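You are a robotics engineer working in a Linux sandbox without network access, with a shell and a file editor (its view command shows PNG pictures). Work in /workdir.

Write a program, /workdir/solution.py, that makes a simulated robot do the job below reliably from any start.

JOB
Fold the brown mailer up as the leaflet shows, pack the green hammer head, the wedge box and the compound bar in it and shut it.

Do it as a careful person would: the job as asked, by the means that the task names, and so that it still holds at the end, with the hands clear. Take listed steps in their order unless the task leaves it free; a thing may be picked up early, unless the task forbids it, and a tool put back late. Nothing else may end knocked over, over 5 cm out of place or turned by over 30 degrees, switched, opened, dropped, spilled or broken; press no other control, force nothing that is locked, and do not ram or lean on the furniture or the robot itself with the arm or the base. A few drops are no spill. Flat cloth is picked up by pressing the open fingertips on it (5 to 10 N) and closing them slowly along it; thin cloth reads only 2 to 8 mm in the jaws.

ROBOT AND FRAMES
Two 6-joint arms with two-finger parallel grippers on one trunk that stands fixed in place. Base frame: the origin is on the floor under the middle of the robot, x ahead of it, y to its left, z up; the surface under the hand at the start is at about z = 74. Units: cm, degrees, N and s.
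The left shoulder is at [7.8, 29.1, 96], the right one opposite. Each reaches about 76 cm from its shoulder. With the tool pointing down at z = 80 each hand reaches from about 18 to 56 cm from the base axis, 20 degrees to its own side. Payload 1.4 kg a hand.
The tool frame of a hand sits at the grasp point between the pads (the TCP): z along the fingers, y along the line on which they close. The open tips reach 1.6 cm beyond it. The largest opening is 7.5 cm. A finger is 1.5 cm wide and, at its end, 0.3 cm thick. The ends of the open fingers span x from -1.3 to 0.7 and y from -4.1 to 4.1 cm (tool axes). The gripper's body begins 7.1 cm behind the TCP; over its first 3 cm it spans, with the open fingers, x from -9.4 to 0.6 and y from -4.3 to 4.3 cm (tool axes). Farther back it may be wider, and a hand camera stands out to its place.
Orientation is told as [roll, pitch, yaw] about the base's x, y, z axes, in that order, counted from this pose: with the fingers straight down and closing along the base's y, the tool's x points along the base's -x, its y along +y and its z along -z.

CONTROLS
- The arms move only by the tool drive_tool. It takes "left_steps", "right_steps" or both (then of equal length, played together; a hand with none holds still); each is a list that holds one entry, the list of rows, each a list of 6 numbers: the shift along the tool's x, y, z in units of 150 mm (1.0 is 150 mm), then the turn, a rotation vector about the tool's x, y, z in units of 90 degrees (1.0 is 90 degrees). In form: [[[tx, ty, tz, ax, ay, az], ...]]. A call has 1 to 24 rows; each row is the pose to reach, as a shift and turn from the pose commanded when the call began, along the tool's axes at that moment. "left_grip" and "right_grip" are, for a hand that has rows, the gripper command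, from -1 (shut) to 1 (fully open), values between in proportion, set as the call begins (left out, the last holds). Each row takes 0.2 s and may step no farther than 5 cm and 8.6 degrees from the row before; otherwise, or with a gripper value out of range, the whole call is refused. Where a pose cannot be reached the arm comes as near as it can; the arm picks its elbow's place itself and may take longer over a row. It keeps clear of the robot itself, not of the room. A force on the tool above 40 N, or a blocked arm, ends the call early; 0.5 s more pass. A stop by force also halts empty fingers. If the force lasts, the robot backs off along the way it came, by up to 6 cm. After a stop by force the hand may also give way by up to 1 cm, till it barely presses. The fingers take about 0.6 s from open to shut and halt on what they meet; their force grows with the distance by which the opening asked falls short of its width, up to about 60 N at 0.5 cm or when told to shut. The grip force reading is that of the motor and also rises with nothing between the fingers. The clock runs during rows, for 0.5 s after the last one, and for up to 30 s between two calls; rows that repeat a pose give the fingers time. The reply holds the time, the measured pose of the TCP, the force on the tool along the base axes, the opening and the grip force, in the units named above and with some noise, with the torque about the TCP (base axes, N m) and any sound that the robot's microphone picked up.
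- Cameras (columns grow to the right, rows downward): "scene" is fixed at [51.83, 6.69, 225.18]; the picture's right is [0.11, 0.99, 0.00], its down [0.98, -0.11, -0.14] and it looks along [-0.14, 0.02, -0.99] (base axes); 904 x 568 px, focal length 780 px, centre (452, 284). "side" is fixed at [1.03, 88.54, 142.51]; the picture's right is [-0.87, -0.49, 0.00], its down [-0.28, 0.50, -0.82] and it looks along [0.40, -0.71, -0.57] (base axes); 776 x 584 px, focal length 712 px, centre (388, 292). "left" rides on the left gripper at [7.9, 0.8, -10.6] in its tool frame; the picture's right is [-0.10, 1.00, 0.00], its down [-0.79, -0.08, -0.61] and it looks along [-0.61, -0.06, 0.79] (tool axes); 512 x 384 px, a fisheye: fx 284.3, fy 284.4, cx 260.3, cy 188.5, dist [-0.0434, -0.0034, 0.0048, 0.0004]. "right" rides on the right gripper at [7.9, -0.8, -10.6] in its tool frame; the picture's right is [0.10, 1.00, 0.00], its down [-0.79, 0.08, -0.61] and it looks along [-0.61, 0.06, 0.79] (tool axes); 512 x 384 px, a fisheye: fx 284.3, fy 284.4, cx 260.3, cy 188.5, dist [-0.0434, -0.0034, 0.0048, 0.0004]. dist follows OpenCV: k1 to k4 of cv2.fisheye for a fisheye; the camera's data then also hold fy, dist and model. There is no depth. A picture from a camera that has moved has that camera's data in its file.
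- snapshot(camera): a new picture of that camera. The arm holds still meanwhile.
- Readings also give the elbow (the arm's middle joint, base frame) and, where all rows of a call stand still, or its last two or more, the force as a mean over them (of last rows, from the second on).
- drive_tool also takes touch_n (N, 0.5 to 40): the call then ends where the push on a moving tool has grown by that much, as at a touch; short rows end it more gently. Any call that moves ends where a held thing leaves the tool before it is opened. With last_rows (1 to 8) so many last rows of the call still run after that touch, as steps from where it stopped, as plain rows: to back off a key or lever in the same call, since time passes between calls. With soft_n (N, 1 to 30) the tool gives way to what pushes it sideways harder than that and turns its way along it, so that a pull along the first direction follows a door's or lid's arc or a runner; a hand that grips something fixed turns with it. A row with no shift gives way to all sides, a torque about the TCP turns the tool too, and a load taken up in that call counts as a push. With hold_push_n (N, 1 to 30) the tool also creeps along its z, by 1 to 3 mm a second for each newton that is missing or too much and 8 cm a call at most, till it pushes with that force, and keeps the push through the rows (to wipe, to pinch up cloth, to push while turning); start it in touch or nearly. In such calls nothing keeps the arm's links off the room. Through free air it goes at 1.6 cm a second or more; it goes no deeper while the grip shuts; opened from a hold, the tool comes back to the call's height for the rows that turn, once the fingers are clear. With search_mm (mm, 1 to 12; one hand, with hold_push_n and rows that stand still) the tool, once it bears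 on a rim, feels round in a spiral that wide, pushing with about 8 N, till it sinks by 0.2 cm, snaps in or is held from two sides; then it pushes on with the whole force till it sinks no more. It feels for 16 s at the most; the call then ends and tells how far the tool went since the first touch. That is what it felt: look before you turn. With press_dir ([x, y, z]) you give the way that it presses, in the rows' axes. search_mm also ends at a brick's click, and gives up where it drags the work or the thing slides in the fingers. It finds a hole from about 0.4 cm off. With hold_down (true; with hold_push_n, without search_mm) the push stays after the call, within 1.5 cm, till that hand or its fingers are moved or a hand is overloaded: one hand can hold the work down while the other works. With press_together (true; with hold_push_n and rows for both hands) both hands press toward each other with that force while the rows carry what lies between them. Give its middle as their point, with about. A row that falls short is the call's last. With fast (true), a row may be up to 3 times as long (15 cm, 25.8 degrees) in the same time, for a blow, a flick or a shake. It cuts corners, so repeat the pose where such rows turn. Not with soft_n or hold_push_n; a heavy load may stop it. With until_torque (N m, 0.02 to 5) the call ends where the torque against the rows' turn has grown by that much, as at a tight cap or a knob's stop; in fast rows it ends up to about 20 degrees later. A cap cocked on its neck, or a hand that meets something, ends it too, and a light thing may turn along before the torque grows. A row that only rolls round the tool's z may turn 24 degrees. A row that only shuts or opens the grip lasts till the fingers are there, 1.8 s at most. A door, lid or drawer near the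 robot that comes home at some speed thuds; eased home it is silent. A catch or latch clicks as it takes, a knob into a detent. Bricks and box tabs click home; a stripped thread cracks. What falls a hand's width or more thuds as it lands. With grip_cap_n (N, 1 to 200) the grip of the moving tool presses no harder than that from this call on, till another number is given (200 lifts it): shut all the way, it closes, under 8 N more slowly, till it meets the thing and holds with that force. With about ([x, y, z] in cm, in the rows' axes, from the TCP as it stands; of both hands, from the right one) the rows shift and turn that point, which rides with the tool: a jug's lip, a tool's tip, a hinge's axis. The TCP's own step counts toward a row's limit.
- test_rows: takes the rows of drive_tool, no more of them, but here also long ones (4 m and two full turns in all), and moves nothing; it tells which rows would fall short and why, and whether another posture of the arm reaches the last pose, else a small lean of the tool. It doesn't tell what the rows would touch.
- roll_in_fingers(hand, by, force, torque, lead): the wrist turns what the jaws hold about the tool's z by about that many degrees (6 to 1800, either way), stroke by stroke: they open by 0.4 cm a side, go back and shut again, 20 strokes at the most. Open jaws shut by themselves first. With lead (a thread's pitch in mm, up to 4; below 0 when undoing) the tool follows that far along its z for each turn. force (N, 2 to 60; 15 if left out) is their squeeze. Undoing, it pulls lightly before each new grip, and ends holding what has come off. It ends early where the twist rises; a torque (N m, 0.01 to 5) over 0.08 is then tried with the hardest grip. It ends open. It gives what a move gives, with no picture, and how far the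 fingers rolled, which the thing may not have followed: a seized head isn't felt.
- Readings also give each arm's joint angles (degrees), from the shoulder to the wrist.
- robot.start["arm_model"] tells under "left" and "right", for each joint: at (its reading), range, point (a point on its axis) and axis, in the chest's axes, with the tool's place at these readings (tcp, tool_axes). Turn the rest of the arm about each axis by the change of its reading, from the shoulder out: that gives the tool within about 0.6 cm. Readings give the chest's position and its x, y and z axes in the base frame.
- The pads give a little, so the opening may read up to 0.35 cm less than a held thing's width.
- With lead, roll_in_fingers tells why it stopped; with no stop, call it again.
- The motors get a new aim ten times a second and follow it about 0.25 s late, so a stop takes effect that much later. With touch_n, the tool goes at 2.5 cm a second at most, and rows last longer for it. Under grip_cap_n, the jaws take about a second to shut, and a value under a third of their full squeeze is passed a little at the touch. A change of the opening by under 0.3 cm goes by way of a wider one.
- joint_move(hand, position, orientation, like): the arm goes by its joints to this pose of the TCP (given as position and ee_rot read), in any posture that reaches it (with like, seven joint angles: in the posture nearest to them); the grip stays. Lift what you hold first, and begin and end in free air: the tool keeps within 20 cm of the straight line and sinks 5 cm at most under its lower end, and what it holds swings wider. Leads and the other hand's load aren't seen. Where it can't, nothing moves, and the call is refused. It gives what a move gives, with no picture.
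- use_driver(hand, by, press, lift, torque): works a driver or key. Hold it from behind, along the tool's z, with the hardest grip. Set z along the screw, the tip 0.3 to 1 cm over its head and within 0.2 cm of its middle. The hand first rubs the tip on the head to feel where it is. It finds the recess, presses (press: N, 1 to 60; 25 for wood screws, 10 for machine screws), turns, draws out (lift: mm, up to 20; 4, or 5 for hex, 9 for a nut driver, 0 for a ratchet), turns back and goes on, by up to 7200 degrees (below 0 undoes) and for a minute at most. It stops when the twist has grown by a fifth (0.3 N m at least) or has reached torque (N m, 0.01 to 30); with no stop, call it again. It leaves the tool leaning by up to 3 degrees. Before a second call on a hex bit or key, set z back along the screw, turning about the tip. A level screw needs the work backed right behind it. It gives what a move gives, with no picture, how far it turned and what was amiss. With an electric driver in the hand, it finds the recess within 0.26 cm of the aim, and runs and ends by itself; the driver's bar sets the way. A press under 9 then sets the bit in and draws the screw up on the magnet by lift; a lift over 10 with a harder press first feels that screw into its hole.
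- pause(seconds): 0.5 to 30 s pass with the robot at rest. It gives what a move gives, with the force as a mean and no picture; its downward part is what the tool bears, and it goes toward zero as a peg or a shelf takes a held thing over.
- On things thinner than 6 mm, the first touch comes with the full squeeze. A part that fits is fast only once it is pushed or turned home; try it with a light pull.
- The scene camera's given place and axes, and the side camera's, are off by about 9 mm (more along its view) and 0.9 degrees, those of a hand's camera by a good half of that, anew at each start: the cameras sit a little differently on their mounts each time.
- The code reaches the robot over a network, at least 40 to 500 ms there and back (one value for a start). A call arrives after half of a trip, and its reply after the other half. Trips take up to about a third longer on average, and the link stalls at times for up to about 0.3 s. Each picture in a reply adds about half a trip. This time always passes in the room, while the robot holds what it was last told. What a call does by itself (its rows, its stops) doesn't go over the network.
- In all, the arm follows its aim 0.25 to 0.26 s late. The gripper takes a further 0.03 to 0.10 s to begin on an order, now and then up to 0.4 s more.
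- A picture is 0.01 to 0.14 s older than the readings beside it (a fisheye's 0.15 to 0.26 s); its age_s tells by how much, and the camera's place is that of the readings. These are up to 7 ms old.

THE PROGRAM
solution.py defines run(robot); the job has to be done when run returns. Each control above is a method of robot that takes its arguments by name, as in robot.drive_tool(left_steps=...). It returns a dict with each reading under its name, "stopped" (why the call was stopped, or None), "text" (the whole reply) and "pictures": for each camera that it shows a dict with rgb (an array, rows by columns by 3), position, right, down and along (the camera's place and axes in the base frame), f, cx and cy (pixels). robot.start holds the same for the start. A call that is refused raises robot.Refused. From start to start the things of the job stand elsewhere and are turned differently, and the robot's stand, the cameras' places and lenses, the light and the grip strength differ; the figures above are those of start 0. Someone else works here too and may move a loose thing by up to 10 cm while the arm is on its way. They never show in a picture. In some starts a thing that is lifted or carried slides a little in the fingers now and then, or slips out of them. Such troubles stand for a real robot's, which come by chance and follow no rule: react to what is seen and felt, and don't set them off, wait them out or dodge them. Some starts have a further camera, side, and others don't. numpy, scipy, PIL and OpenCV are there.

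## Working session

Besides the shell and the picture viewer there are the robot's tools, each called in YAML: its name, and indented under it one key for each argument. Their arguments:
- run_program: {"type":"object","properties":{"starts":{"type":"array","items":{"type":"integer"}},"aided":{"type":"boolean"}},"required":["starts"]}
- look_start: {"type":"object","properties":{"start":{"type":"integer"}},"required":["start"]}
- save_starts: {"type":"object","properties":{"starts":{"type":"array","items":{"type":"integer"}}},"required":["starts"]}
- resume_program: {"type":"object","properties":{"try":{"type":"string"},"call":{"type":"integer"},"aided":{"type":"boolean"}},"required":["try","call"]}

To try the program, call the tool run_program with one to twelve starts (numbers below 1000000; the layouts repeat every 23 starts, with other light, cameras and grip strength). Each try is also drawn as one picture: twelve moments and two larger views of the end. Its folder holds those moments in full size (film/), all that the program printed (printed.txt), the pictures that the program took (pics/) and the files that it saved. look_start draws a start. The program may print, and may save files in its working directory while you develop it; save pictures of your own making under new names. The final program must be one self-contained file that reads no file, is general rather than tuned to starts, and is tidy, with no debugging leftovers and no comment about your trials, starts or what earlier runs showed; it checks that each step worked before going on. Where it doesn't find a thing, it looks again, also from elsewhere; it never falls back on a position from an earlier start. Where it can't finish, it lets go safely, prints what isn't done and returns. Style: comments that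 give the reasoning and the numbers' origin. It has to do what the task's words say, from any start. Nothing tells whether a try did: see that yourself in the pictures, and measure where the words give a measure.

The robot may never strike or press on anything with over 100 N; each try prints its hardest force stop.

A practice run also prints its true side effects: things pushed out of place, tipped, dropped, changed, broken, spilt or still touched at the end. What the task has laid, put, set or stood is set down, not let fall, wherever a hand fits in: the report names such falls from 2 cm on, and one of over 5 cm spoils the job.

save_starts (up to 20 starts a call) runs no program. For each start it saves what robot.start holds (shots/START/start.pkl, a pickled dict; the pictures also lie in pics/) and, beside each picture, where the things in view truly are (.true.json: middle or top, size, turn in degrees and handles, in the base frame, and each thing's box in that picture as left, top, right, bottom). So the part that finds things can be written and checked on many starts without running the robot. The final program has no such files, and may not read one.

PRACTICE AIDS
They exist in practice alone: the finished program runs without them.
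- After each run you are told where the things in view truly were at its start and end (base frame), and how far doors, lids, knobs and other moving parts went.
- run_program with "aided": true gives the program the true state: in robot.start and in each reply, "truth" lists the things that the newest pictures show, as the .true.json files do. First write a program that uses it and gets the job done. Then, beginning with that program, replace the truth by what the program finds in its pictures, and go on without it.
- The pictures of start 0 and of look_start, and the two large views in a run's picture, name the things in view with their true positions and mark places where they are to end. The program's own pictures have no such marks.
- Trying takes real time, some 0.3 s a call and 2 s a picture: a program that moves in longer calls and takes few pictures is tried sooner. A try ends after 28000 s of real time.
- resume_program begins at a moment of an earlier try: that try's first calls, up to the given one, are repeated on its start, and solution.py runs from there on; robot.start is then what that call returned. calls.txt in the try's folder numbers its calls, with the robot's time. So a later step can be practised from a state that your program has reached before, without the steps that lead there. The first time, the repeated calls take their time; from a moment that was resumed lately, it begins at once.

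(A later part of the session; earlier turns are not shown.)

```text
truly, at the end (base frame, cm): brown mailer right wall top middle [38.3, -10.3, 80.9], turned to 82.0 degrees (shut 90.0, open 0.0); brown mailer left wall top middle [38.2, 9.8, 80.9], turned to 81.0 degrees (shut 90.0, open 0.0); brown mailer right front ear middle [34.7, -10.3, 77.5], turned to 89.5 degrees (shut 90.0, open 0.0); brown mailer left front ear middle [34.6, 9.7, 77.5], turned to 89.5 degrees (shut 90.0, open 0.0); brown mailer right outer wall middle [38.3, -10.6, 77.5], turned to 89.6 degrees (shut 90.0, open 0.0); brown mailer left outer wall middle [38.2, 10.1, 77.5], turned to 89.7 degrees (shut 90.0, open 0.0); brown mailer right inner wall middle [38.3, -9.9, 77.6], turned to 97.3 degrees (shut 90.0, open 0.0); brown mailer left inner wall middle [38.2, 9.4, 77.7], turned to 98.3 degrees (shut 90.0, open 0.0); brown mailer lid middle [38.2, -0.3, 80.6], turned to 91.1 degrees (shut 90.0, open 0.0); brown mailer front wall middle [31.8, -0.3, 77.5], turned to 86.3 degrees (shut 90.0, open 0.0); brown mailer tuck flap middle [32.3, -0.3, 77.4], turned to 88.5 degrees (shut 90.0, open 0.0); brown mailer back wall middle [44.3, -0.2, 77.5], turned to 91.1 degrees (shut 90.0, open 0.0); leaflet middle [73.4, 39.6, 87.3], turned -81.0 degrees
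truly, parts that move: brown mailer right wall top turns from 90 (shut) to 0 (open) degrees: 0 at the start, -0.2 to 99.2 on the way, 82 at the end; brown mailer right back ear turns from 90 (shut) to 0 (open) degrees: 0 at the start, -8.1 to 141.6 on the way, 89.6 at the end; brown mailer right outer wall turns from 90 (shut) to 0 (open) degrees: 0 at the start, 0 to 90.4 on the way, 89.6 at the end; brown mailer right inner wall turns from 90 (shut) to 0 (open) degrees: 0 at the start, 0 to 99.8 on the way, 97.3 at the end; brown mailer right lid wing turns from 90 (shut) to 0 (open) degrees: 0 at the start, 0 to 170.8 on the way, 89.7 at the end; brown mailer right front ear turns from 90 (shut) to 0 (open) degrees: -0 at the start, -3.5 to 147.6 on the way, 89.5 at the end; brown mailer back wall turns from 90 (shut) to 0 (open) degrees: -0 at the start, -0.1 to 140.6 on the way, 91.1 at the end; brown mailer front wall turns from 90 (shut) to 0 (open) degrees: 0 at the start, 0 to 139.1 on the way, 86.3 at the end
The mailer is folded, packed and shut.

start 29029: the program ran to its end; ended at 964 s after 694 calls; force stops 0; side effects: none; picture: runs/091_start29029/film.png
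truly, at the start (base frame, cm): brown mailer middle [33.0, 6.6, 74.1], turned -100.0 degrees; green hammer head middle [24.3, 43.4, 75.1], turned -19.0 degrees; brown mailer inside top [33.4, 6.5, 74.3], turned -100.0 degrees; wedge box middle [27.6, -23.9, 74.9], turned 25.0 degrees; compound bar middle [45.8, -16.4, 74.9], turned 21.0 degrees; brown mailer right outer wall middle [30.5, -6.9, 74.1], turned to 0.0 degrees (shut 90.0, open 0.0); brown mailer right wall top middle [29.8, -10.5, 74.1], turned to 0.0 degrees (shut 90.0, open 0.0); brown mailer left outer wall middle [35.5, 20.1, 74.1], turned to 0.0 degrees (shut 90.0, open 0.0); brown mailer left wall top middle [36.1, 23.7, 74.1], turned to 0.0 degrees (shut 90.0, open 0.0); brown mailer right inner wall middle [29.2, -14.1, 74.1], turned to 0.0 degrees (shut 90.0, open 0.0); brown mailer left inner wall middle [36.8, 27.3, 74.1], turned to 0.0 degrees (shut 90.0, open 0.0); brown mailer left front ear middle [26.1, 20.8, 74.1], turned to -0.0 degrees (shut 90.0, open 0.0); brown mailer right back ear middle [39.9, -7.6, 74.1], turned to 0.0 degrees (shut 90.0, open 0.0); brown mailer right front ear middle [21.5, -4.3, 74.1], turned to -0.0 degrees (shut 90.0, open 0.0); brown mailer left back ear middle [44.5, 17.4, 74.1], turned to 0.0 degrees (shut 90.0, open 0.0); brown mailer front wall middle [23.7, 8.3, 74.1], turned to 0.0 degrees (shut 90.0, open 0.0)
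truly, at the end (base frame, cm): brown mailer right wall top middle [37.1, -10.6, 80.9], turned to 81.9 degrees (shut 90.0, open 0.0); brown mailer left wall top middle [37.2, 9.4, 80.9], turned to 81.3 degrees (shut 90.0, open 0.0); brown mailer right outer wall middle [37.1, -10.9, 77.5], turned to 89.6 degrees (shut 90.0, open 0.0); brown mailer right front ear middle [33.5, -10.6, 77.5], turned to 89.5 degrees (shut 90.0, open 0.0); brown mailer right inner wall middle [37.1, -10.2, 77.6], turned to 97.4 degrees (shut 90.0, open 0.0); brown mailer left outer wall middle [37.2, 9.8, 77.5], turned to 89.7 degrees (shut 90.0, open 0.0); brown mailer left inner wall middle [37.2, 9.1, 77.7], turned to 98.0 degrees (shut 90.0, open 0.0); brown mailer lid middle [37.2, -0.6, 80.6], turned to 91.1 degrees (shut 90.0, open 0.0); brown mailer front wall middle [30.8, -0.5, 77.5], turned to 86.7 degrees (shut 90.0, open 0.0); brown mailer tuck flap middle [31.3, -0.5, 77.4], turned to 88.5 degrees (shut 90.0, open 0.0); brown mailer back wall middle [43.2, -0.6, 77.5], turned to 91.1 degrees (shut 90.0, open 0.0)
truly, parts that move: brown mailer right outer wall turns from 90 (shut) to 0 (open) degrees: 0 at the start, 0 to 90.4 on the way, 89.6 at the end; brown mailer right wall top turns from 90 (shut) to 0 (open) degrees: 0 at the start, -0.1 to 100.3 on the way, 81.9 at the end; brown mailer left outer wall turns from 90 (shut) to 0 (open) degrees: 0 at the start, -0.1 to 90.4 on the way, 89.7 at the end; brown mailer left wall top turns from 90 (shut) to 0 (open) degrees: 0 at the start, -0.1 to 98.1 on the way, 81.3 at the end; brown mailer right inner wall turns from 90 (shut) to 0 (open) degrees: 0 at the start, 0 to 100.8 on the way, 97.4 at the end; brown mailer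 left inner wall turns from 90 (shut) to 0 (open) degrees: 0 at the start, 0 to 100.7 on the way, 98 at the end; brown mailer left front ear turns from 90 (shut) to 0 (open) degrees: -0 at the start, -3.9 to 151.5 on the way, 89.5 at the end; brown mailer right back ear turns from 90 (shut) to 0 (open) degrees: 0 at the start, -12.4 to 142.7 on the way, 89.6 at the end
Trouble with the step 'pack the compound bar': stopped in row 10 (right hand): the held thing left the tool; the commanded pose is now the measured one.
The mailer is folded, packed and shut.

start 30030: the program ran to its end; ended at 862 s after 756 calls; force stops 0; side effects: none; picture: runs/091_start30030/film.png
truly, at the start (base frame, cm): brown mailer middle [30.0, 9.9, 74.1], turned -63.0 degrees; green hammer head middle [22.6, 37.2, 75.1], turned 107.0 degrees; brown mailer inside top [30.4, 10.1, 74.3], turned -63.0 degrees; wedge box middle [47.5, -20.8, 74.9], turned 154.0 degrees; compound bar middle [34.4, -19.1, 74.9], turned -40.0 degrees; brown mailer back wall middle [38.5, 14.2, 74.1], turned to -0.0 degrees (shut 90.0, open 0.0); brown mailer left back ear middle [32.6, 25.5, 74.1], turned to 0.0 degrees (shut 90.0, open 0.0); brown mailer lid middle [46.8, 18.4, 74.1], turned to -0.0 degrees (shut 90.0, open 0.0); brown mailer left outer wall middle [23.8, 22.1, 74.1], turned to 0.0 degrees (shut 90.0, open 0.0); brown mailer left lid wing middle [41.6, 28.9, 74.1], turned to 0.0 degrees (shut 90.0, open 0.0); brown mailer left wall top middle [22.2, 25.4, 74.1], turned to 0.0 degrees (shut 90.0, open 0.0); brown mailer right front ear middle [27.4, -5.7, 74.1], turned to -0.0 degrees (shut 90.0, open 0.0); brown mailer right back ear middle [44.1, 2.7, 74.1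], turned to 0.0 degrees (shut 90.0, open 0.0); brown mailer front wall middle [21.6, 5.6, 74.1], turned to 0.0 degrees (shut 90.0, open 0.0); brown mailer left inner wall middle [20.5, 28.6, 74.1], turned to 0.0 degrees (shut 90.0, open 0.0); brown mailer right lid wing middle [52.2, 8.0, 74.1], turned to 0.0 degrees (shut 90.0, open 0.0)
truly, at the end (base frame, cm): brown mailer middle [38.3, -0.3, 74.1], turned -89.0 degrees; brown mailer right wall top middle [38.6, -10.3, 80.9], turned to 82.7 degrees (shut 90.0, open 0.0); brown mailer left wall top middle [38.1, 9.8, 80.9], turned to 82.0 degrees (shut 90.0, open 0.0); brown mailer right front ear middle [35.0, -10.4, 77.5], turned to 89.5 degrees (shut 90.0, open 0.0); brown mailer right outer wall middle [38.6, -10.6, 77.5], turned to 89.6 degrees (shut 90.0, open 0.0); brown mailer right inner wall middle [38.6, -9.9, 77.6], turned to 96.6 degrees (shut 90.0, open 0.0); brown mailer left front ear middle [34.5, 9.7, 77.5], turned to 89.5 degrees (shut 90.0, open 0.0); brown mailer left outer wall middle [38.1, 10.1, 77.5], turned to 89.6 degrees (shut 90.0, open 0.0); brown mailer left inner wall middle [38.1, 9.4, 77.6], turned to 97.4 degrees (shut 90.0, open 0.0); brown mailer lid middle [38.4, -0.3, 80.6], turned to 91.2 degrees (shut 90.0, open 0.0); brown mailer front wall middle [32.0, -0.4, 77.5], turned to 86.3 degrees (shut 90.0, open 0.0); brown mailer tuck flap middle [32.4, -0.4, 77.4], turned to 88.4 degrees (shut 90.0, open 0.0); brown mailer back wall middle [44.4, -0.1, 77.5], turned to 91.0 degrees (shut 90.0, open 0.0); leaflet middle [68.3, 48.4, 87.3], turned -88.0 degrees
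truly, parts that move: brown mailer back wall turns from 90 (shut) to 0 (open) degrees: -0 at the start, -0.1 to 140 on the way, 91 at the end; brown mailer left back ear turns from 90 (shut) to 0 (open) degrees: 0 at the start, -7.2 to 143.5 on the way, 89.6 at the end; brown mailer lid turns from 90 (shut) to 0 (open) degrees: -0 at the start, -2.1 to 91.2 on the way, 91.2 at the end; brown mailer left outer wall turns from 90 (shut) to 0 (open) degrees: 0 at the start, -0.1 to 90.4 on the way, 89.6 at the end; brown mailer left lid wing turns from 90 (shut) to 0 (open) degrees: 0 at the start, 0 to 172 on the way, 97.5 at the end; brown mailer left wall top turns from 90 (shut) to 0 (open) degrees: 0 at the start, -0.1 to 96.8 on the way, 82 at the end; brown mailer right front ear turns from 90 (shut) to 0 (open) degrees: -0 at the start, -5.3 to 150.3 on the way, 89.5 at the end; brown mailer right back ear turns from 90 (shut) to 0 (open) degrees: 0 at the start, -7.2 to 142.6 on the way, 89.6 at the end
Trouble with the step 'clear the wedge box away': the fingers closed to 0.0 cm on the wedge box.
The mailer is folded, packed and shut.

start 31031: the program ran to its end; ended at 815 s after 852 calls; force stops 0; side effects: none; picture: runs/091_start31031/film.png
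truly, at the start (base frame, cm): brown mailer middle [25.6, -7.2, 74.1], turned -104.0 degrees; green hammer head middle [42.4, 20.8, 75.1], turned -36.0 degrees; brown mailer inside top [26.0, -7.3, 74.3], turned -104.0 degrees; wedge box middle [30.0, -42.2, 74.9], turned 130.0 degrees; compound bar middle [48.1, -35.9, 74.9], turned -30.0 degrees; brown mailer left outer wall middle [29.0, 6.0, 74.1], turned to 0.0 degrees (shut 90.0, open 0.0); brown mailer left wall top middle [29.9, 9.6, 74.1], turned to 0.0 degrees (shut 90.0, open 0.0); brown mailer left front ear middle [19.7, 7.4, 74.1], turned to -0.0 degrees (shut 90.0, open 0.0); brown mailer left back ear middle [37.8, 2.8, 74.1], turned to 0.0 degrees (shut 90.0, open 0.0); brown mailer left inner wall middle [30.8, 13.1, 74.1], turned to 0.0 degrees (shut 90.0, open 0.0); brown mailer front wall middle [16.4, -4.9, 74.1], turned to 0.0 degrees (shut 90.0, open 0.0); brown mailer back wall middle [34.8, -9.6, 74.1], turned to -0.0 degrees (shut 90.0, open 0.0); brown mailer right back ear middle [31.6, -21.9, 74.1], turned to 0.0 degrees (shut 90.0, open 0.0); brown mailer right inner wall middle [20.4, -27.6, 74.1], turned to 0.0 degrees (shut 90.0, open 0.0); brown mailer right wall top middle [21.3, -24.1, 74.1], turned to 0.0 degrees (shut 90.0, open 0.0); brown mailer right outer wall middle [22.2, -20.5, 74.1], turned to 0.0 degrees (shut 90.0, open 0.0)
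truly, at the end (base frame, cm): brown mailer right wall top middle [38.5, -10.8, 80.9], turned to 81.7 degrees (shut 90.0, open 0.0); brown mailer left wall top middle [38.3, 9.3, 80.9], turned to 81.8 degrees (shut 90.0, open 0.0); brown mailer right front ear middle [34.9, -10.8, 77.5], turned to 89.5 degrees (shut 90.0, open 0.0); brown mailer right outer wall middle [38.5, -11.1, 77.5], turned to 89.6 degrees (shut 90.0, open 0.0); brown mailer right inner wall middle [38.5, -10.4, 77.6], turned to 97.6 degrees (shut 90.0, open 0.0); brown mailer right lid wing middle [38.6, -9.9, 78.1], turned to 90.3 degrees (shut 90.0, open 0.0); brown mailer left front ear middle [34.6, 9.2, 77.5], turned to 89.5 degrees (shut 90.0, open 0.0); brown mailer left outer wall middle [38.3, 9.6, 77.5], turned to 89.6 degrees (shut 90.0, open 0.0); brown mailer left inner wall middle [38.3, 8.9, 77.6], turned to 97.5 degrees (shut 90.0, open 0.0); brown mailer lid middle [38.4, -0.7, 80.6], turned to 91.1 degrees (shut 90.0, open 0.0); brown mailer front wall middle [32.0, -0.8, 77.5], turned to 86.1 degrees (shut 90.0, open 0.0); brown mailer tuck flap middle [32.5, -0.8, 77.4], turned to 88.5 degrees (shut 90.0, open 0.0); brown mailer back wall middle [44.5, -0.7, 77.5], turned to 91.1 degrees (shut 90.0, open 0.0); leaflet middle [70.5, 28.1, 87.3], turned -89.0 degrees
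truly, parts that move: brown mailer left outer wall turns from 90 (shut) to 0 (open) degrees: 0 at the start, -0.1 to 90.4 on the way, 89.6 at the end; brown mailer left wall top turns from 90 (shut) to 0 (open) degrees: 0 at the start, -0.1 to 94.8 on the way, 81.8 at the end; brown mailer left front ear turns from 90 (shut) to 0 (open) degrees: -0 at the start, -3.6 to 149.7 on the way, 89.5 at the end; brown mailer left back ear turns from 90 (shut) to 0 (open) degrees: 0 at the start, -9.6 to 142.9 on the way, 89.6 at the end; brown mailer left inner wall turns from 90 (shut) to 0 (open) degrees: 0 at the start, 0 to 103.3 on the way, 97.5 at the end; brown mailer front wall turns from 90 (shut) to 0 (open) degrees: 0 at the start, 0 to 139.1 on the way, 86.1 at the end; brown mailer back wall turns from 90 (shut) to 0 (open) degrees: -0 at the start, -0.1 to 141.1 on the way, 91.1 at the end; brown mailer right back ear turns from 90 (shut) to 0 (open) degrees: 0 at the start, -9.5 to 143 on the way, 89.6 at the end
Trouble with the step 'clear the wedge box away': the fingers closed to 0.0 cm on the wedge box.
Trouble with the step 'clear the wedge box away': the wedge box is not where it was seen.
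Trouble with the step 'clear the wedge box away': the wedge box is not where it was seen.
Trouble with the step 'clear the wedge box away': the wedge box is not where it was seen.
The mailer is folded, packed and shut.

start 32032: the program ran to its end; ended at 700 s after 623 calls; force stops 0; side effects: none; picture: runs/091_start32032/film.png
truly, at the start (base frame, cm): brown mailer middle [36.6, -7.8, 74.1], turned -101.0 degrees; green hammer head middle [31.5, 29.5, 75.1], turned 26.0 degrees; brown mailer inside top [37.0, -7.9, 74.3], turned -101.0 degrees; wedge box middle [47.1, -33.7, 74.9], turned 126.0 degrees; compound bar middle [34.7, -41.2, 74.9], turned -51.0 degrees; brown mailer left front ear middle [29.8, 6.5, 74.1], turned to -0.0 degrees (shut 90.0, open 0.0); brown mailer front wall middle [27.3, -6.0, 74.1], turned to 0.0 degrees (shut 90.0, open 0.0); brown mailer left outer wall middle [39.2, 5.6, 74.1], turned to 0.0 degrees (shut 90.0, open 0.0); brown mailer left wall top middle [39.9, 9.2, 74.1], turned to 0.0 degrees (shut 90.0, open 0.0); brown mailer right wall top middle [33.4, -24.9, 74.1], turned to 0.0 degrees (shut 90.0, open 0.0); brown mailer right inner wall middle [32.7, -28.5, 74.1], turned to 0.0 degrees (shut 90.0, open 0.0); brown mailer right outer wall middle [34.0, -21.3, 74.1], turned to 0.0 degrees (shut 90.0, open 0.0); brown mailer left inner wall middle [40.6, 12.8, 74.1], turned to 0.0 degrees (shut 90.0, open 0.0); brown mailer right front ear middle [25.0, -18.6, 74.1], turned to -0.0 degrees (shut 90.0, open 0.0); brown mailer right back ear middle [43.4, -22.1, 74.1], turned to 0.0 degrees (shut 90.0, open 0.0); brown mailer left back ear middle [48.2, 2.9, 74.1], turned to 0.0 degrees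 (shut 90.0, open 0.0)
truly, at the end (base frame, cm): brown mailer middle [38.6, -0.4, 74.1], turned -90.0 degrees; green hammer head middle [37.9, 4.7, 75.4], turned 89.0 degrees; brown mailer inside top [39.0, -0.4, 74.3], turned -90.0 degrees; compound bar middle [38.8, -5.2, 75.2], turned -1.0 degrees; brown mailer right wall top middle [38.5, -10.4, 80.9], turned to 81.2 degrees (shut 90.0, open 0.0); brown mailer left wall top middle [38.7, 9.6, 80.9], turned to 81.5 degrees (shut 90.0, open 0.0); brown mailer right front ear middle [34.9, -10.4, 77.5], turned to 89.5 degrees (shut 90.0, open 0.0); brown mailer right outer wall middle [38.5, -10.8, 77.5], turned to 89.7 degrees (shut 90.0, open 0.0); brown mailer right inner wall middle [38.5, -10.0, 77.7], turned to 98.2 degrees (shut 90.0, open 0.0); brown mailer left front ear middle [35.1, 9.6, 77.5], turned to 89.5 degrees (shut 90.0, open 0.0); brown mailer right lid wing middle [38.6, -9.5, 78.1], turned to 92.7 degrees (shut 90.0, open 0.0); brown mailer left outer wall middle [38.7, 9.9, 77.5], turned to 89.6 degrees (shut 90.0, open 0.0); brown mailer right back ear middle [41.8, -10.4, 77.3], turned to 89.6 degrees (shut 90.0, open 0.0); brown mailer left inner wall middle [38.7, 9.2, 77.7], turned to 97.9 degrees (shut 90.0, open 0.0); brown mailer left lid wing middle [38.7, 8.8, 78.1], turned to 90.5 degrees (shut 90.0, open 0.0); brown mailer left back ear middle [42.0, 9.6, 77.3], turned to 89.6 degrees (shut 90.0, open 0.0)
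truly, parts that move: brown mailer left front ear turns from 90 (shut) to 0 (open) degrees: -0 at the start, -3.6 to 149.2 on the way, 89.5 at the end; brown mailer front wall turns from 90 (shut) to 0 (open) degrees: 0 at the start, 0 to 139.1 on the way, 86.8 at the end; brown mailer left outer wall turns from 90 (shut) to 0 (open) degrees: 0 at the start, -0.1 to 90.4 on the way, 89.6 at the end; brown mailer left wall top turns from 90 (shut) to 0 (open) degrees: 0 at the start, -0.2 to 94.5 on the way, 81.5 at the end; brown mailer right wall top turns from 90 (shut) to 0 (open) degrees: 0 at the start, -0.1 to 94.1 on the way, 81.2 at the end; brown mailer right inner wall turns from 90 (shut) to 0 (open) degrees: 0 at the start, 0 to 107.6 on the way, 98.2 at the end; brown mailer right outer wall turns from 90 (shut) to 0 (open) degrees: 0 at the start, -0.1 to 90.5 on the way, 89.7 at the end; brown mailer left inner wall turns from 90 (shut) to 0 (open) degrees: 0 at the start, 0 to 102.6 on the way, 97.9 at the end
The mailer is folded, packed and shut.

start 33033: the program ran to its end; ended at 819 s after 651 calls; force stops 0; side effects: none; picture: runs/091_start33033/film.png
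truly, at the start (base frame, cm): brown mailer middle [45.3, 14.6, 74.1], turned -117.0 degrees; green hammer head middle [33.3, 42.4, 75.1], turned 31.0 degrees; brown mailer inside top [45.7, 14.4, 74.3], turned -117.0 degrees; wedge box middle [43.5, -29.6, 74.9], turned 119.0 degrees; compound bar middle [45.0, -20.7, 74.9], turned -12.0 degrees; brown mailer right front ear middle [31.2, 7.5, 74.1], turned to -0.0 degrees (shut 90.0, open 0.0); brown mailer front wall middle [36.9, 18.9, 74.1], turned to 0.0 degrees (shut 90.0, open 0.0); brown mailer right outer wall middle [39.1, 2.4, 74.1], turned to 0.0 degrees (shut 90.0, open 0.0); brown mailer right inner wall middle [35.8, -4.2, 74.1], turned to 0.0 degrees (shut 90.0, open 0.0); brown mailer right wall top middle [37.5, -0.9, 74.1], turned to 0.0 degrees (shut 90.0, open 0.0); brown mailer left front ear middle [42.7, 30.2, 74.1], turned to -0.0 degrees (shut 90.0, open 0.0); brown mailer right back ear middle [47.9, -1.0, 74.1], turned to 0.0 degrees (shut 90.0, open 0.0); brown mailer back wall middle [53.8, 10.3, 74.1], turned to -0.0 degrees (shut 90.0, open 0.0); brown mailer left outer wall middle [51.5, 26.8, 74.1], turned to 0.0 degrees (shut 90.0, open 0.0); brown mailer left wall top middle [53.2, 30.1, 74.1], turned to 0.0 degrees (shut 90.0, open 0.0); brown mailer left back ear middle [59.5, 21.7, 74.1], turned to 0.0 degrees (shut 90.0, open 0.0)
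truly, at the end (base frame, cm): brown mailer middle [36.9, -0.9, 74.1], turned -90.0 degrees; brown mailer right wall top middle [37.0, -11.0, 80.9], turned to 84.5 degrees (shut 90.0, open 0.0); brown mailer left wall top middle [36.8, 9.1, 80.9], turned to 81.4 degrees (shut 90.0, open 0.0); brown mailer right outer wall middle [37.0, -11.3, 77.5], turned to 89.6 degrees (shut 90.0, open 0.0); brown mailer right inner wall middle [37.0, -10.6, 77.6], turned to 94.8 degrees (shut 90.0, open 0.0); brown mailer left outer wall middle [36.8, 9.4, 77.5], turned to 89.6 degrees (shut 90.0, open 0.0); brown mailer left inner wall middle [36.8, 8.7, 77.7], turned to 97.9 degrees (shut 90.0, open 0.0); brown mailer lid middle [36.9, -0.9, 80.6], turned to 91.1 degrees (shut 90.0, open 0.0); brown mailer front wall middle [30.6, -1.0, 77.5], turned to 87.1 degrees (shut 90.0, open 0.0); brown mailer tuck flap middle [31.0, -1.0, 77.4], turned to 88.5 degrees (shut 90.0, open 0.0); brown mailer back wall middle [43.0, -0.9, 77.5], turned to 91.1 degrees (shut 90.0, open 0.0)
truly, parts that move: brown mailer right front ear turns from 90 (shut) to 0 (open) degrees: -0 at the start, -4.1 to 154.6 on the way, 89.5 at the end; brown mailer front wall turns from 90 (shut) to 0 (open) degrees: 0 at the start, 0 to 139.7 on the way, 87.1 at the end; brown mailer right outer wall turns from 90 (shut) to 0 (open) degrees: 0 at the start, -0.1 to 90.4 on the way, 89.6 at the end; brown mailer right inner wall turns from 90 (shut) to 0 (open) degrees: 0 at the start, 0 to 109.6 on the way, 94.8 at the end; brown mailer right wall top turns from 90 (shut) to 0 (open) degrees: 0 at the start, -0.1 to 100.2 on the way, 84.5 at the end; brown mailer left front ear turns from 90 (shut) to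 0 (open) degrees: -0 at the start, -4.1 to 148.8 on the way, 89.5 at the end; brown mailer right back ear turns from 90 (shut) to 0 (open) degrees: 0 at the start, -14.2 to 141.7 on the way, 89.6 at the end; brown mailer back wall turns from 90 (shut) to 0 (open) degrees: -0 at the start, -0.1 to 143.7 on the way, 91.1 at the end
The mailer is folded, packed and shut.
```

```bash
cd /workdir && ls runs/091_start27027/pics | grep png | tr '\n' ' '; cat runs/091_start27027/calls.txt; ls new; cat fin.py | head -40; cat mp.py; sed -n 545,760p solution.py
```

```text
000_left.png 000_right.png 000_scene.png 000_side.png 003_scene.png 004_side.png 005_left.png 006_right.png 008_left.png 012_left.png 016_right.png 019_right.png 1 1.2 s joint_move
2 2.9 s joint_move
3 3.3 s snapshot
4 3.8 s snapshot
5 4.3 s snapshot
6 4.8 s snapshot
7 6.5 s joint_move
8 6.9 s snapshot
9 8.4 s joint_move
10 10.1 s joint_move
11 10.4 s snapshot
12 12.3 s joint_move
13 13.7 s joint_move
14 14.0 s snapshot
15 15.5 s joint_move
16 17.2 s joint_move
17 17.6 s snapshot
18 19.5 s joint_move
a_kin.py
b_body.py
c_arm.py
d_card.py
e_view.py
f_eyes.py
g_layout.py
h_fold.py
z_run.py
"""fin.py : the final solution.py from the parts, without the notes"""
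import glob,re
s=''.join(open(f).read() for f in sorted(glob.glob('new/[a-z]_*.py')))
s=re.sub(r'^ *self\.note\(.*\n','',s,flags=re.M);compile(s,'s','exec');open('solution.py','w').write(s)
print(s.count('\n'),'lines;',sum(len(l)>120 for l in s.split('\n')),'long')
"""mp.py RUN n n n : montage of the run's pictures, fixed cameras cropped round the station"""
import sys,glob,cv2,json,numpy as np
run=sorted(glob.glob('runs/'+sys.argv[1]+'*'))[0];out=[]
for n in sys.argv[2:]:
    f=glob.glob(run+'/pics/%03d_*.png'%int(n))[0];im=cv2.imread(f)
    if 'side' in f or 'scene' in f:
        p=json.load(open(f[:-3]+'json'));d=np.array([39,0,82])-p['position'];z=d@p['along'];x,y=p['cx']+p['f']*(d@p['right'])/z,p['cy']+p['f']*(d@p['down'])/z;k=400/(p['f']*48/z)
        im=cv2.warpAffine(im,np.array([[k,0,200-k*x],[0,k,150-k*y]]),(400,300),flags=cv2.INTER_CUBIC)
    else: im=cv2.resize(im,(400,300),interpolation=cv2.INTER_AREA)
    im=((im/255)**.7*255).astype(np.uint8);cv2.putText(im,n,(4,16),0,.5,(255,255,0),1,cv2.LINE_AA);out.append(im)
n=3 if len(out)!=4 else 2
while len(out)%n: out.append(out[0]*0)
cv2.imwrite('v/a.png',np.vstack([np.hstack(out[i:i+n]) for i in range(0,len(out),n)]))

    def __init__(self, name, picture, cast):
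        self.name, self.cast = name, cast
        self.given = np.array(picture["position"]), np.stack([picture[k] for k in ("right", "down", "along")], 1)
        self.place, self.axes = self.given
        self.focus = vec(picture["f"], picture.get("fy", picture["f"]))
        self.middle = vec(picture["cx"], picture["cy"])
        self.angles = np.linspace(0, 1.45, 1500)
        self.radii = np.tan(self.angles)
        if picture.get("model") == "fisheye":
            self.radii = self.angles * np.polyval([*picture["dist"][::-1], 1], self.angles ** 2)
        red, green, blue = np.log(cv2.GaussianBlur(np.float32(picture["rgb"]), (0, 0), 0.7) + 4).transpose(2, 0, 1)
        self.warm = red - blue - np.float32(cast[0])
        self.green = green - (red + blue) / 2 - np.float32(cast[1])
        self.light = (red + green) / 2
        self.card = np.clip(self.warm / 0.4 - 0.35, 0, 1) * (self.green < 0.3) * (self.light > np.log(14))
        self.clear = np.ones_like(self.card)

    def project(self, points):
        d = (points - self.place) @ self.axes
        off = np.hypot(d[..., 0], d[..., 1]) + 1e-9
        radius = np.interp(np.arctan2(off, d[..., 2]), self.angles, self.radii)
        return self.middle + self.focus * d[..., :2] * (radius / off)[..., None]

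    def rays(self, pixels):
        d = (pixels - self.middle) / self.focus
        radius = norm(d, axis=1) + 1e-9
        angle = np.interp(radius, self.radii, self.angles)
        return np.c_[d * (np.sin(angle) / radius)[:, None], np.cos(angle)] @ self.axes.T

    def hide(self, balls):
        """Mask the arms, with a margin of a tenth and 3 pixels."""
        ahead = (balls[:, :3] - self.place) @ self.axes[:, 2]
        far = norm(balls[:, :3] - self.place, axis=1)
        seen = (far > balls[:, 3] + 2.5) & (ahead > 0.15 * far)
        sizes = self.focus[0] * 1.1 * (balls[seen, 3] + 0.15) / far[seen] + 3
        for centre, size in zip(self.project(balls[seen, :3]), sizes):
            cv2.circle(self.clear, centre.round().astype(int).tolist(), int(size), 0, -1)

    @cached_property
    def vote(self):
        """1 for card, -1 for anything else, 0 where an arm hides the place."""
        return np.where(self.card > 0.7, 1, -self.clear).astype(np.float32)

    def patches(self, centre):
        """Rays 0.75 cm apart on and round the card near `centre` (the blank reaches 32 cm from it), each with
        whether it sees card and how bright that is."""
        step = 0.75 * self.focus[0] / norm(centre - self.place)
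        pixels = np.stack(np.meshgrid(*(np.arange(1, size - 1, step) for size in self.card.shape[::-1])), -1)
        vote = sample(self.vote, pixels)
        pixels = pixels[ndimage.binary_dilation(vote > 0, iterations=5) & (abs(vote) > 0.3)]
        pixels = pixels[norm(np.cross(self.rays(pixels), centre + 5 * UP - self.place), axis=1) < 38]
        return self.place, self.rays(pixels), sample(self.vote, pixels) > 0, sample(self.light, pixels)

    def match(self, box, reach):
        """Find the model's edges in the picture, within `reach` pixels across each edge."""
        R, t = frames(box)
        # Keep edge points that are in sight and border on the background (outer) or on a panel that is lit
        # differently because it stands at an angle (inner). The visible border is half the card's thickness out.
        points, face = posed(box), R[EDGE_PANEL, :, 2]
        out = np.einsum("nij,nj->ni", R[EDGE_PANEL], EDGE_OUT)
        far = norm(points - self.place, axis=1)[:, None]
        across = np.cross(np.cross(out, face), (points - self.place) / far)
        broadside = norm(across, axis=1)
        across *= (np.sign((across * out).sum(1)) / (broadside + 1e-9))[:, None]
        skin = CARD / 2 * np.sign((across * face).sum(1))[:, None]
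        rim, size = points + skin * face, far / self.focus[0]
        hidden = first_hit(R, t, self.place, (points - self.place) / far)[1] < far[:, 0] - 0.25
        behind, depth = first_hit(R, t, self.place, (rim + 2.5 * size * across - self.place) / far)
        outer = np.isinf(depth) & np.isinf(first_hit(R, t, self.place, rim + 5 * size * across - self.place)[1])
        inner = np.isfinite(depth) & (abs((R[behind, :, 2] * face).sum(1)) < 0.9) & (depth > far[:, 0] - 2)
        pixel = self.project(rim)
        normal = self.project(rim + size * across) - pixel
        normal /= norm(normal, axis=1)[:, None] + 1e-9
        keep = ~hidden & (outer | inner) & (broadside > 0.3) & (abs(sample(self.vote, pixel + 3 * normal)) > 0.01)
        pixel, normal, outer = pixel[keep], normal[keep], outer[keep]

        # Along each normal take the sharpest step, in card colour or in brightness, with a liking for near ones; a
        # parabola through the peak gives the fraction of a pixel.
        steps = np.arange(-reach - 4, reach + 5)
        line = pixel[:, None] + steps[:, None] * normal[:, None]
        card, light, clear = (sample(image, line) for image in (self.card, self.light, self.clear))
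        slope = np.where(outer[:, None], card[:, 2:-4] - card[:, 4:-2], abs(light[:, 2:-4] - light[:, 4:-2]) * 4)
        before, peak, after = slope[:, :-2], slope[:, 1:-1], slope[:, 2:]
        right = card[:, 2:-6] * np.where(outer[:, None], (1 - card[:, 7:-1]) * clear[:, 7:-1], card[:, 7:-1])
        quality = right * np.clip(peak / 0.4, 0, 1) ** 2 * (peak >= before) * (peak > after)
        best = np.arange(len(pixel)), (quality * np.exp(-(steps[4:-4] / reach) ** 2)).argmax(1)
        offset = steps[4:-4] + np.clip((after - before) / (4 * peak - 2 * before - 2 * after + 1e-6), -0.5, 0.5)
        return Match(EDGE_PANEL[keep], (EDGE_POINT + skin * UP)[keep], pixel + offset[best][:, None] * normal,
                     normal, offset[best], quality[best], outer)

    def misfit(self, box, match):
        """By how many pixels the edges of `box` miss the matched ones."""
        return ((self.project(posed(box, match.panel, match.point)) - match.pixel) * match.normal).sum(1)


def sample(image, pixels):
    return ndimage.map_coordinates(image, np.moveaxis(pixels, -1, 0)[::-1], order=1)


def grid(xs, ys, height=0):
    return np.stack(np.broadcast_arrays(xs[:, None], ys, TABLE + height), -1)


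def search(vote, xs, ys, shape, radius, rim, yaws):
    """The best (score, x, y, yaw) for a shape on a map of votes: votes inside it count for it, and those within
    `rim` cm round it against it. A perfect fit scores about 1."""
    step = xs[1] - xs[0]
    span, border = np.arange(-int(radius / step), int(radius / step) + 1) * step, 2 * round(rim / step) + 1
    found = []
    for yaw in yaws:
        u, v, _ = np.moveaxis(grid(span, span) @ turn(UP, yaw), -1, 0)
        inside = np.float32(shape(u, v))
        pattern = 2 * inside - cv2.dilate(inside, cv2.getStructuringElement(cv2.MORPH_ELLIPSE, (border, border)))
        score = cv2.filter2D(np.float32(vote), -1, pattern / (pattern * inside).sum(), borderType=cv2.BORDER_CONSTANT)
        i, j = np.unravel_index(score.argmax(), score.shape)
        found.append((score[i, j], xs[i], ys[j], float(yaw)))
    return max(found)


def search_blank(views, yaws):
    """Where the flat blank lies, to the nearest cell: (score, box)."""
    vote = sum(sample(view.vote, view.project(grid(XS, YS))) for view in views) / len(views)
    score, x, y, yaw = search(vote, XS, YS, lambda u, v: panel_at(u, v) < 255, 34, 2, yaws)
    return score, {**FLAT, "x": x, "y": y, "yaw": yaw}


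def search_thing(views, thing, xs, ys, free):
    """Where a thing lies on the free part of the bench: (score, x, y, yaw). Its footprint is where its colour shows
    both at its top's height and at its foot's, which takes the side faces of slanted views away."""

    def shape(u, v):
        return np.clip(np.minimum(thing.length / 2 - abs(u), thing.width / 2 - abs(v)) / 0.6 + 0.5, 0, 1)

    def layer(view, height):
        pixels = view.project(grid(xs, ys, height))
        warm, green, light, clear = (sample(image, pixels) for image in (view.warm, view.green, view.light, view.clear))
        # Brightness counts against the 4 cm around; gaps of up to 1.3 cm (print, the hammer's eye) are closed.
        bright = light - cv2.GaussianBlur(light * clear, (0, 0),
                                          4 / step) / (cv2.GaussianBlur(clear, (0, 0), 4 / step) + 1e-6)
        return ndimage.grey_closing(np.float32(thing.tint(warm, green, bright)), round(1.3 / step)), clear

    votes, seen, step = 0, 0.1, xs[1] - xs[0]
    for view in views:
        vote, clear = np.minimum(layer(view, thing.foot), layer(view, thing.height))
        votes, seen = votes + clear * vote, seen + clear
    vote = votes / seen * sample(free, (grid(xs, ys) - (XS[0], YS[0], 0))[..., 1::-1])
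    return search(cv2.GaussianBlur(vote, (0, 0), 1), xs, ys, shape, 6, 1, range(0, 180, 3))


def blotches(patches, box):
    """How badly a box explains the patches: rays that disagree about card or no card, plus those whose brightness
    differs from the rest of their panel, since a flat panel is lit evenly."""
    R, t = frames(box)
    total = 0
    for eye, rays, card, light in patches:
        panel, far = first_hit(R, t, eye, rays)
        both = card & np.isfinite(far)
        panel, light = panel[both], light[both]
        shade = np.bincount(panel, light, len(R)) / (np.bincount(panel, None, len(R)) + 1e-9)
        total += (card != np.isfinite(far)).sum() + 0.7 * np.minimum(((light - shade[panel]) / 0.35) ** 2, 1).sum()
    return total


def fit_panels(patches, box, expected, loose, unsure):
    """A coarse fit with a wide reach: (cost, box). The pose and the `loose` creases walk downhill in ever finer
    steps, and the `unsure` ones are tried over their whole range. A small price per degree keeps a crease that no
    camera sees where it is expected."""

    def cost(trial):
        return blotches(patches, trial) + sum(min(abs(trial[k] - expected[k]) / (2 if k in unsure else 1), 25)
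                                              for k in loose)

    def vary(key, values):
        nonlocal box, least
        better = False
        for trial in [{**box, key: value} for value in values]:
            if (value := cost(trial)) < least:
                box, least, better = trial, value, True
        return better

    least = cost(box)
    for scale, nudged, swept in ((2, [], []), (0.5, [], unsure), (0.7, loose, unsure), (0.25, loose, [])):
        steps = {**POSE, **dict.fromkeys(nudged, 8)}
        while any([vary(k, box[k] + vec(-scale, scale) * steps[k]) for k in steps]):
            pass
        for key in swept:
            vary(key, np.arange(0.0, 121, 12))
    return least, box


def fit_edges(views, box, doubt, reaches=(6, 4, 3)):
    """A fine fit to the edges by robust least squares. `doubt` names the free quantities and how far each may be
    off; the edges are matched anew for each of the narrowing `reaches`."""
    keys, scale, expected = list(doubt), np.array(list(doubt.values()), float), box
    for reach in reaches:
        matches = [view.match(box, reach) for view in views]

        def misfit(trial):
            return np.concatenate([view.misfit(trial, match) for view, match in zip(views, matches)])

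        error = misfit(box)
        trust = np.concatenate([m.quality * np.where(m.outer, 1, 0.3) for m in matches])
        J = np.stack([(misfit({**box, k: box[k] + 0.01 * doubt[k]}) - error) / 0.01 for k in keys], 1)
        strain = np.array([box[k] - expected[k] for k in keys]) / scale
        change = np.zeros(len(keys))
        for width in reach * vec(0.6, 0.4, 0.3, 0.25, 0.25):
            # Neighbouring edge points err together, so five of them count as one.
            weight = 0.2 * trust / (1 + ((error + J @ change) / width) ** 2) ** 2
            change = -np.linalg.solve(J.T * weight @ J + np.eye(len(keys)), J.T * weight @ error + strain)
        box = {**box, **{k: box[k] + d for k, d in zip(keys, change * scale)}}
    return box


# ---- Calibrating and looking -----------------------------------------------------------------------------------------
```

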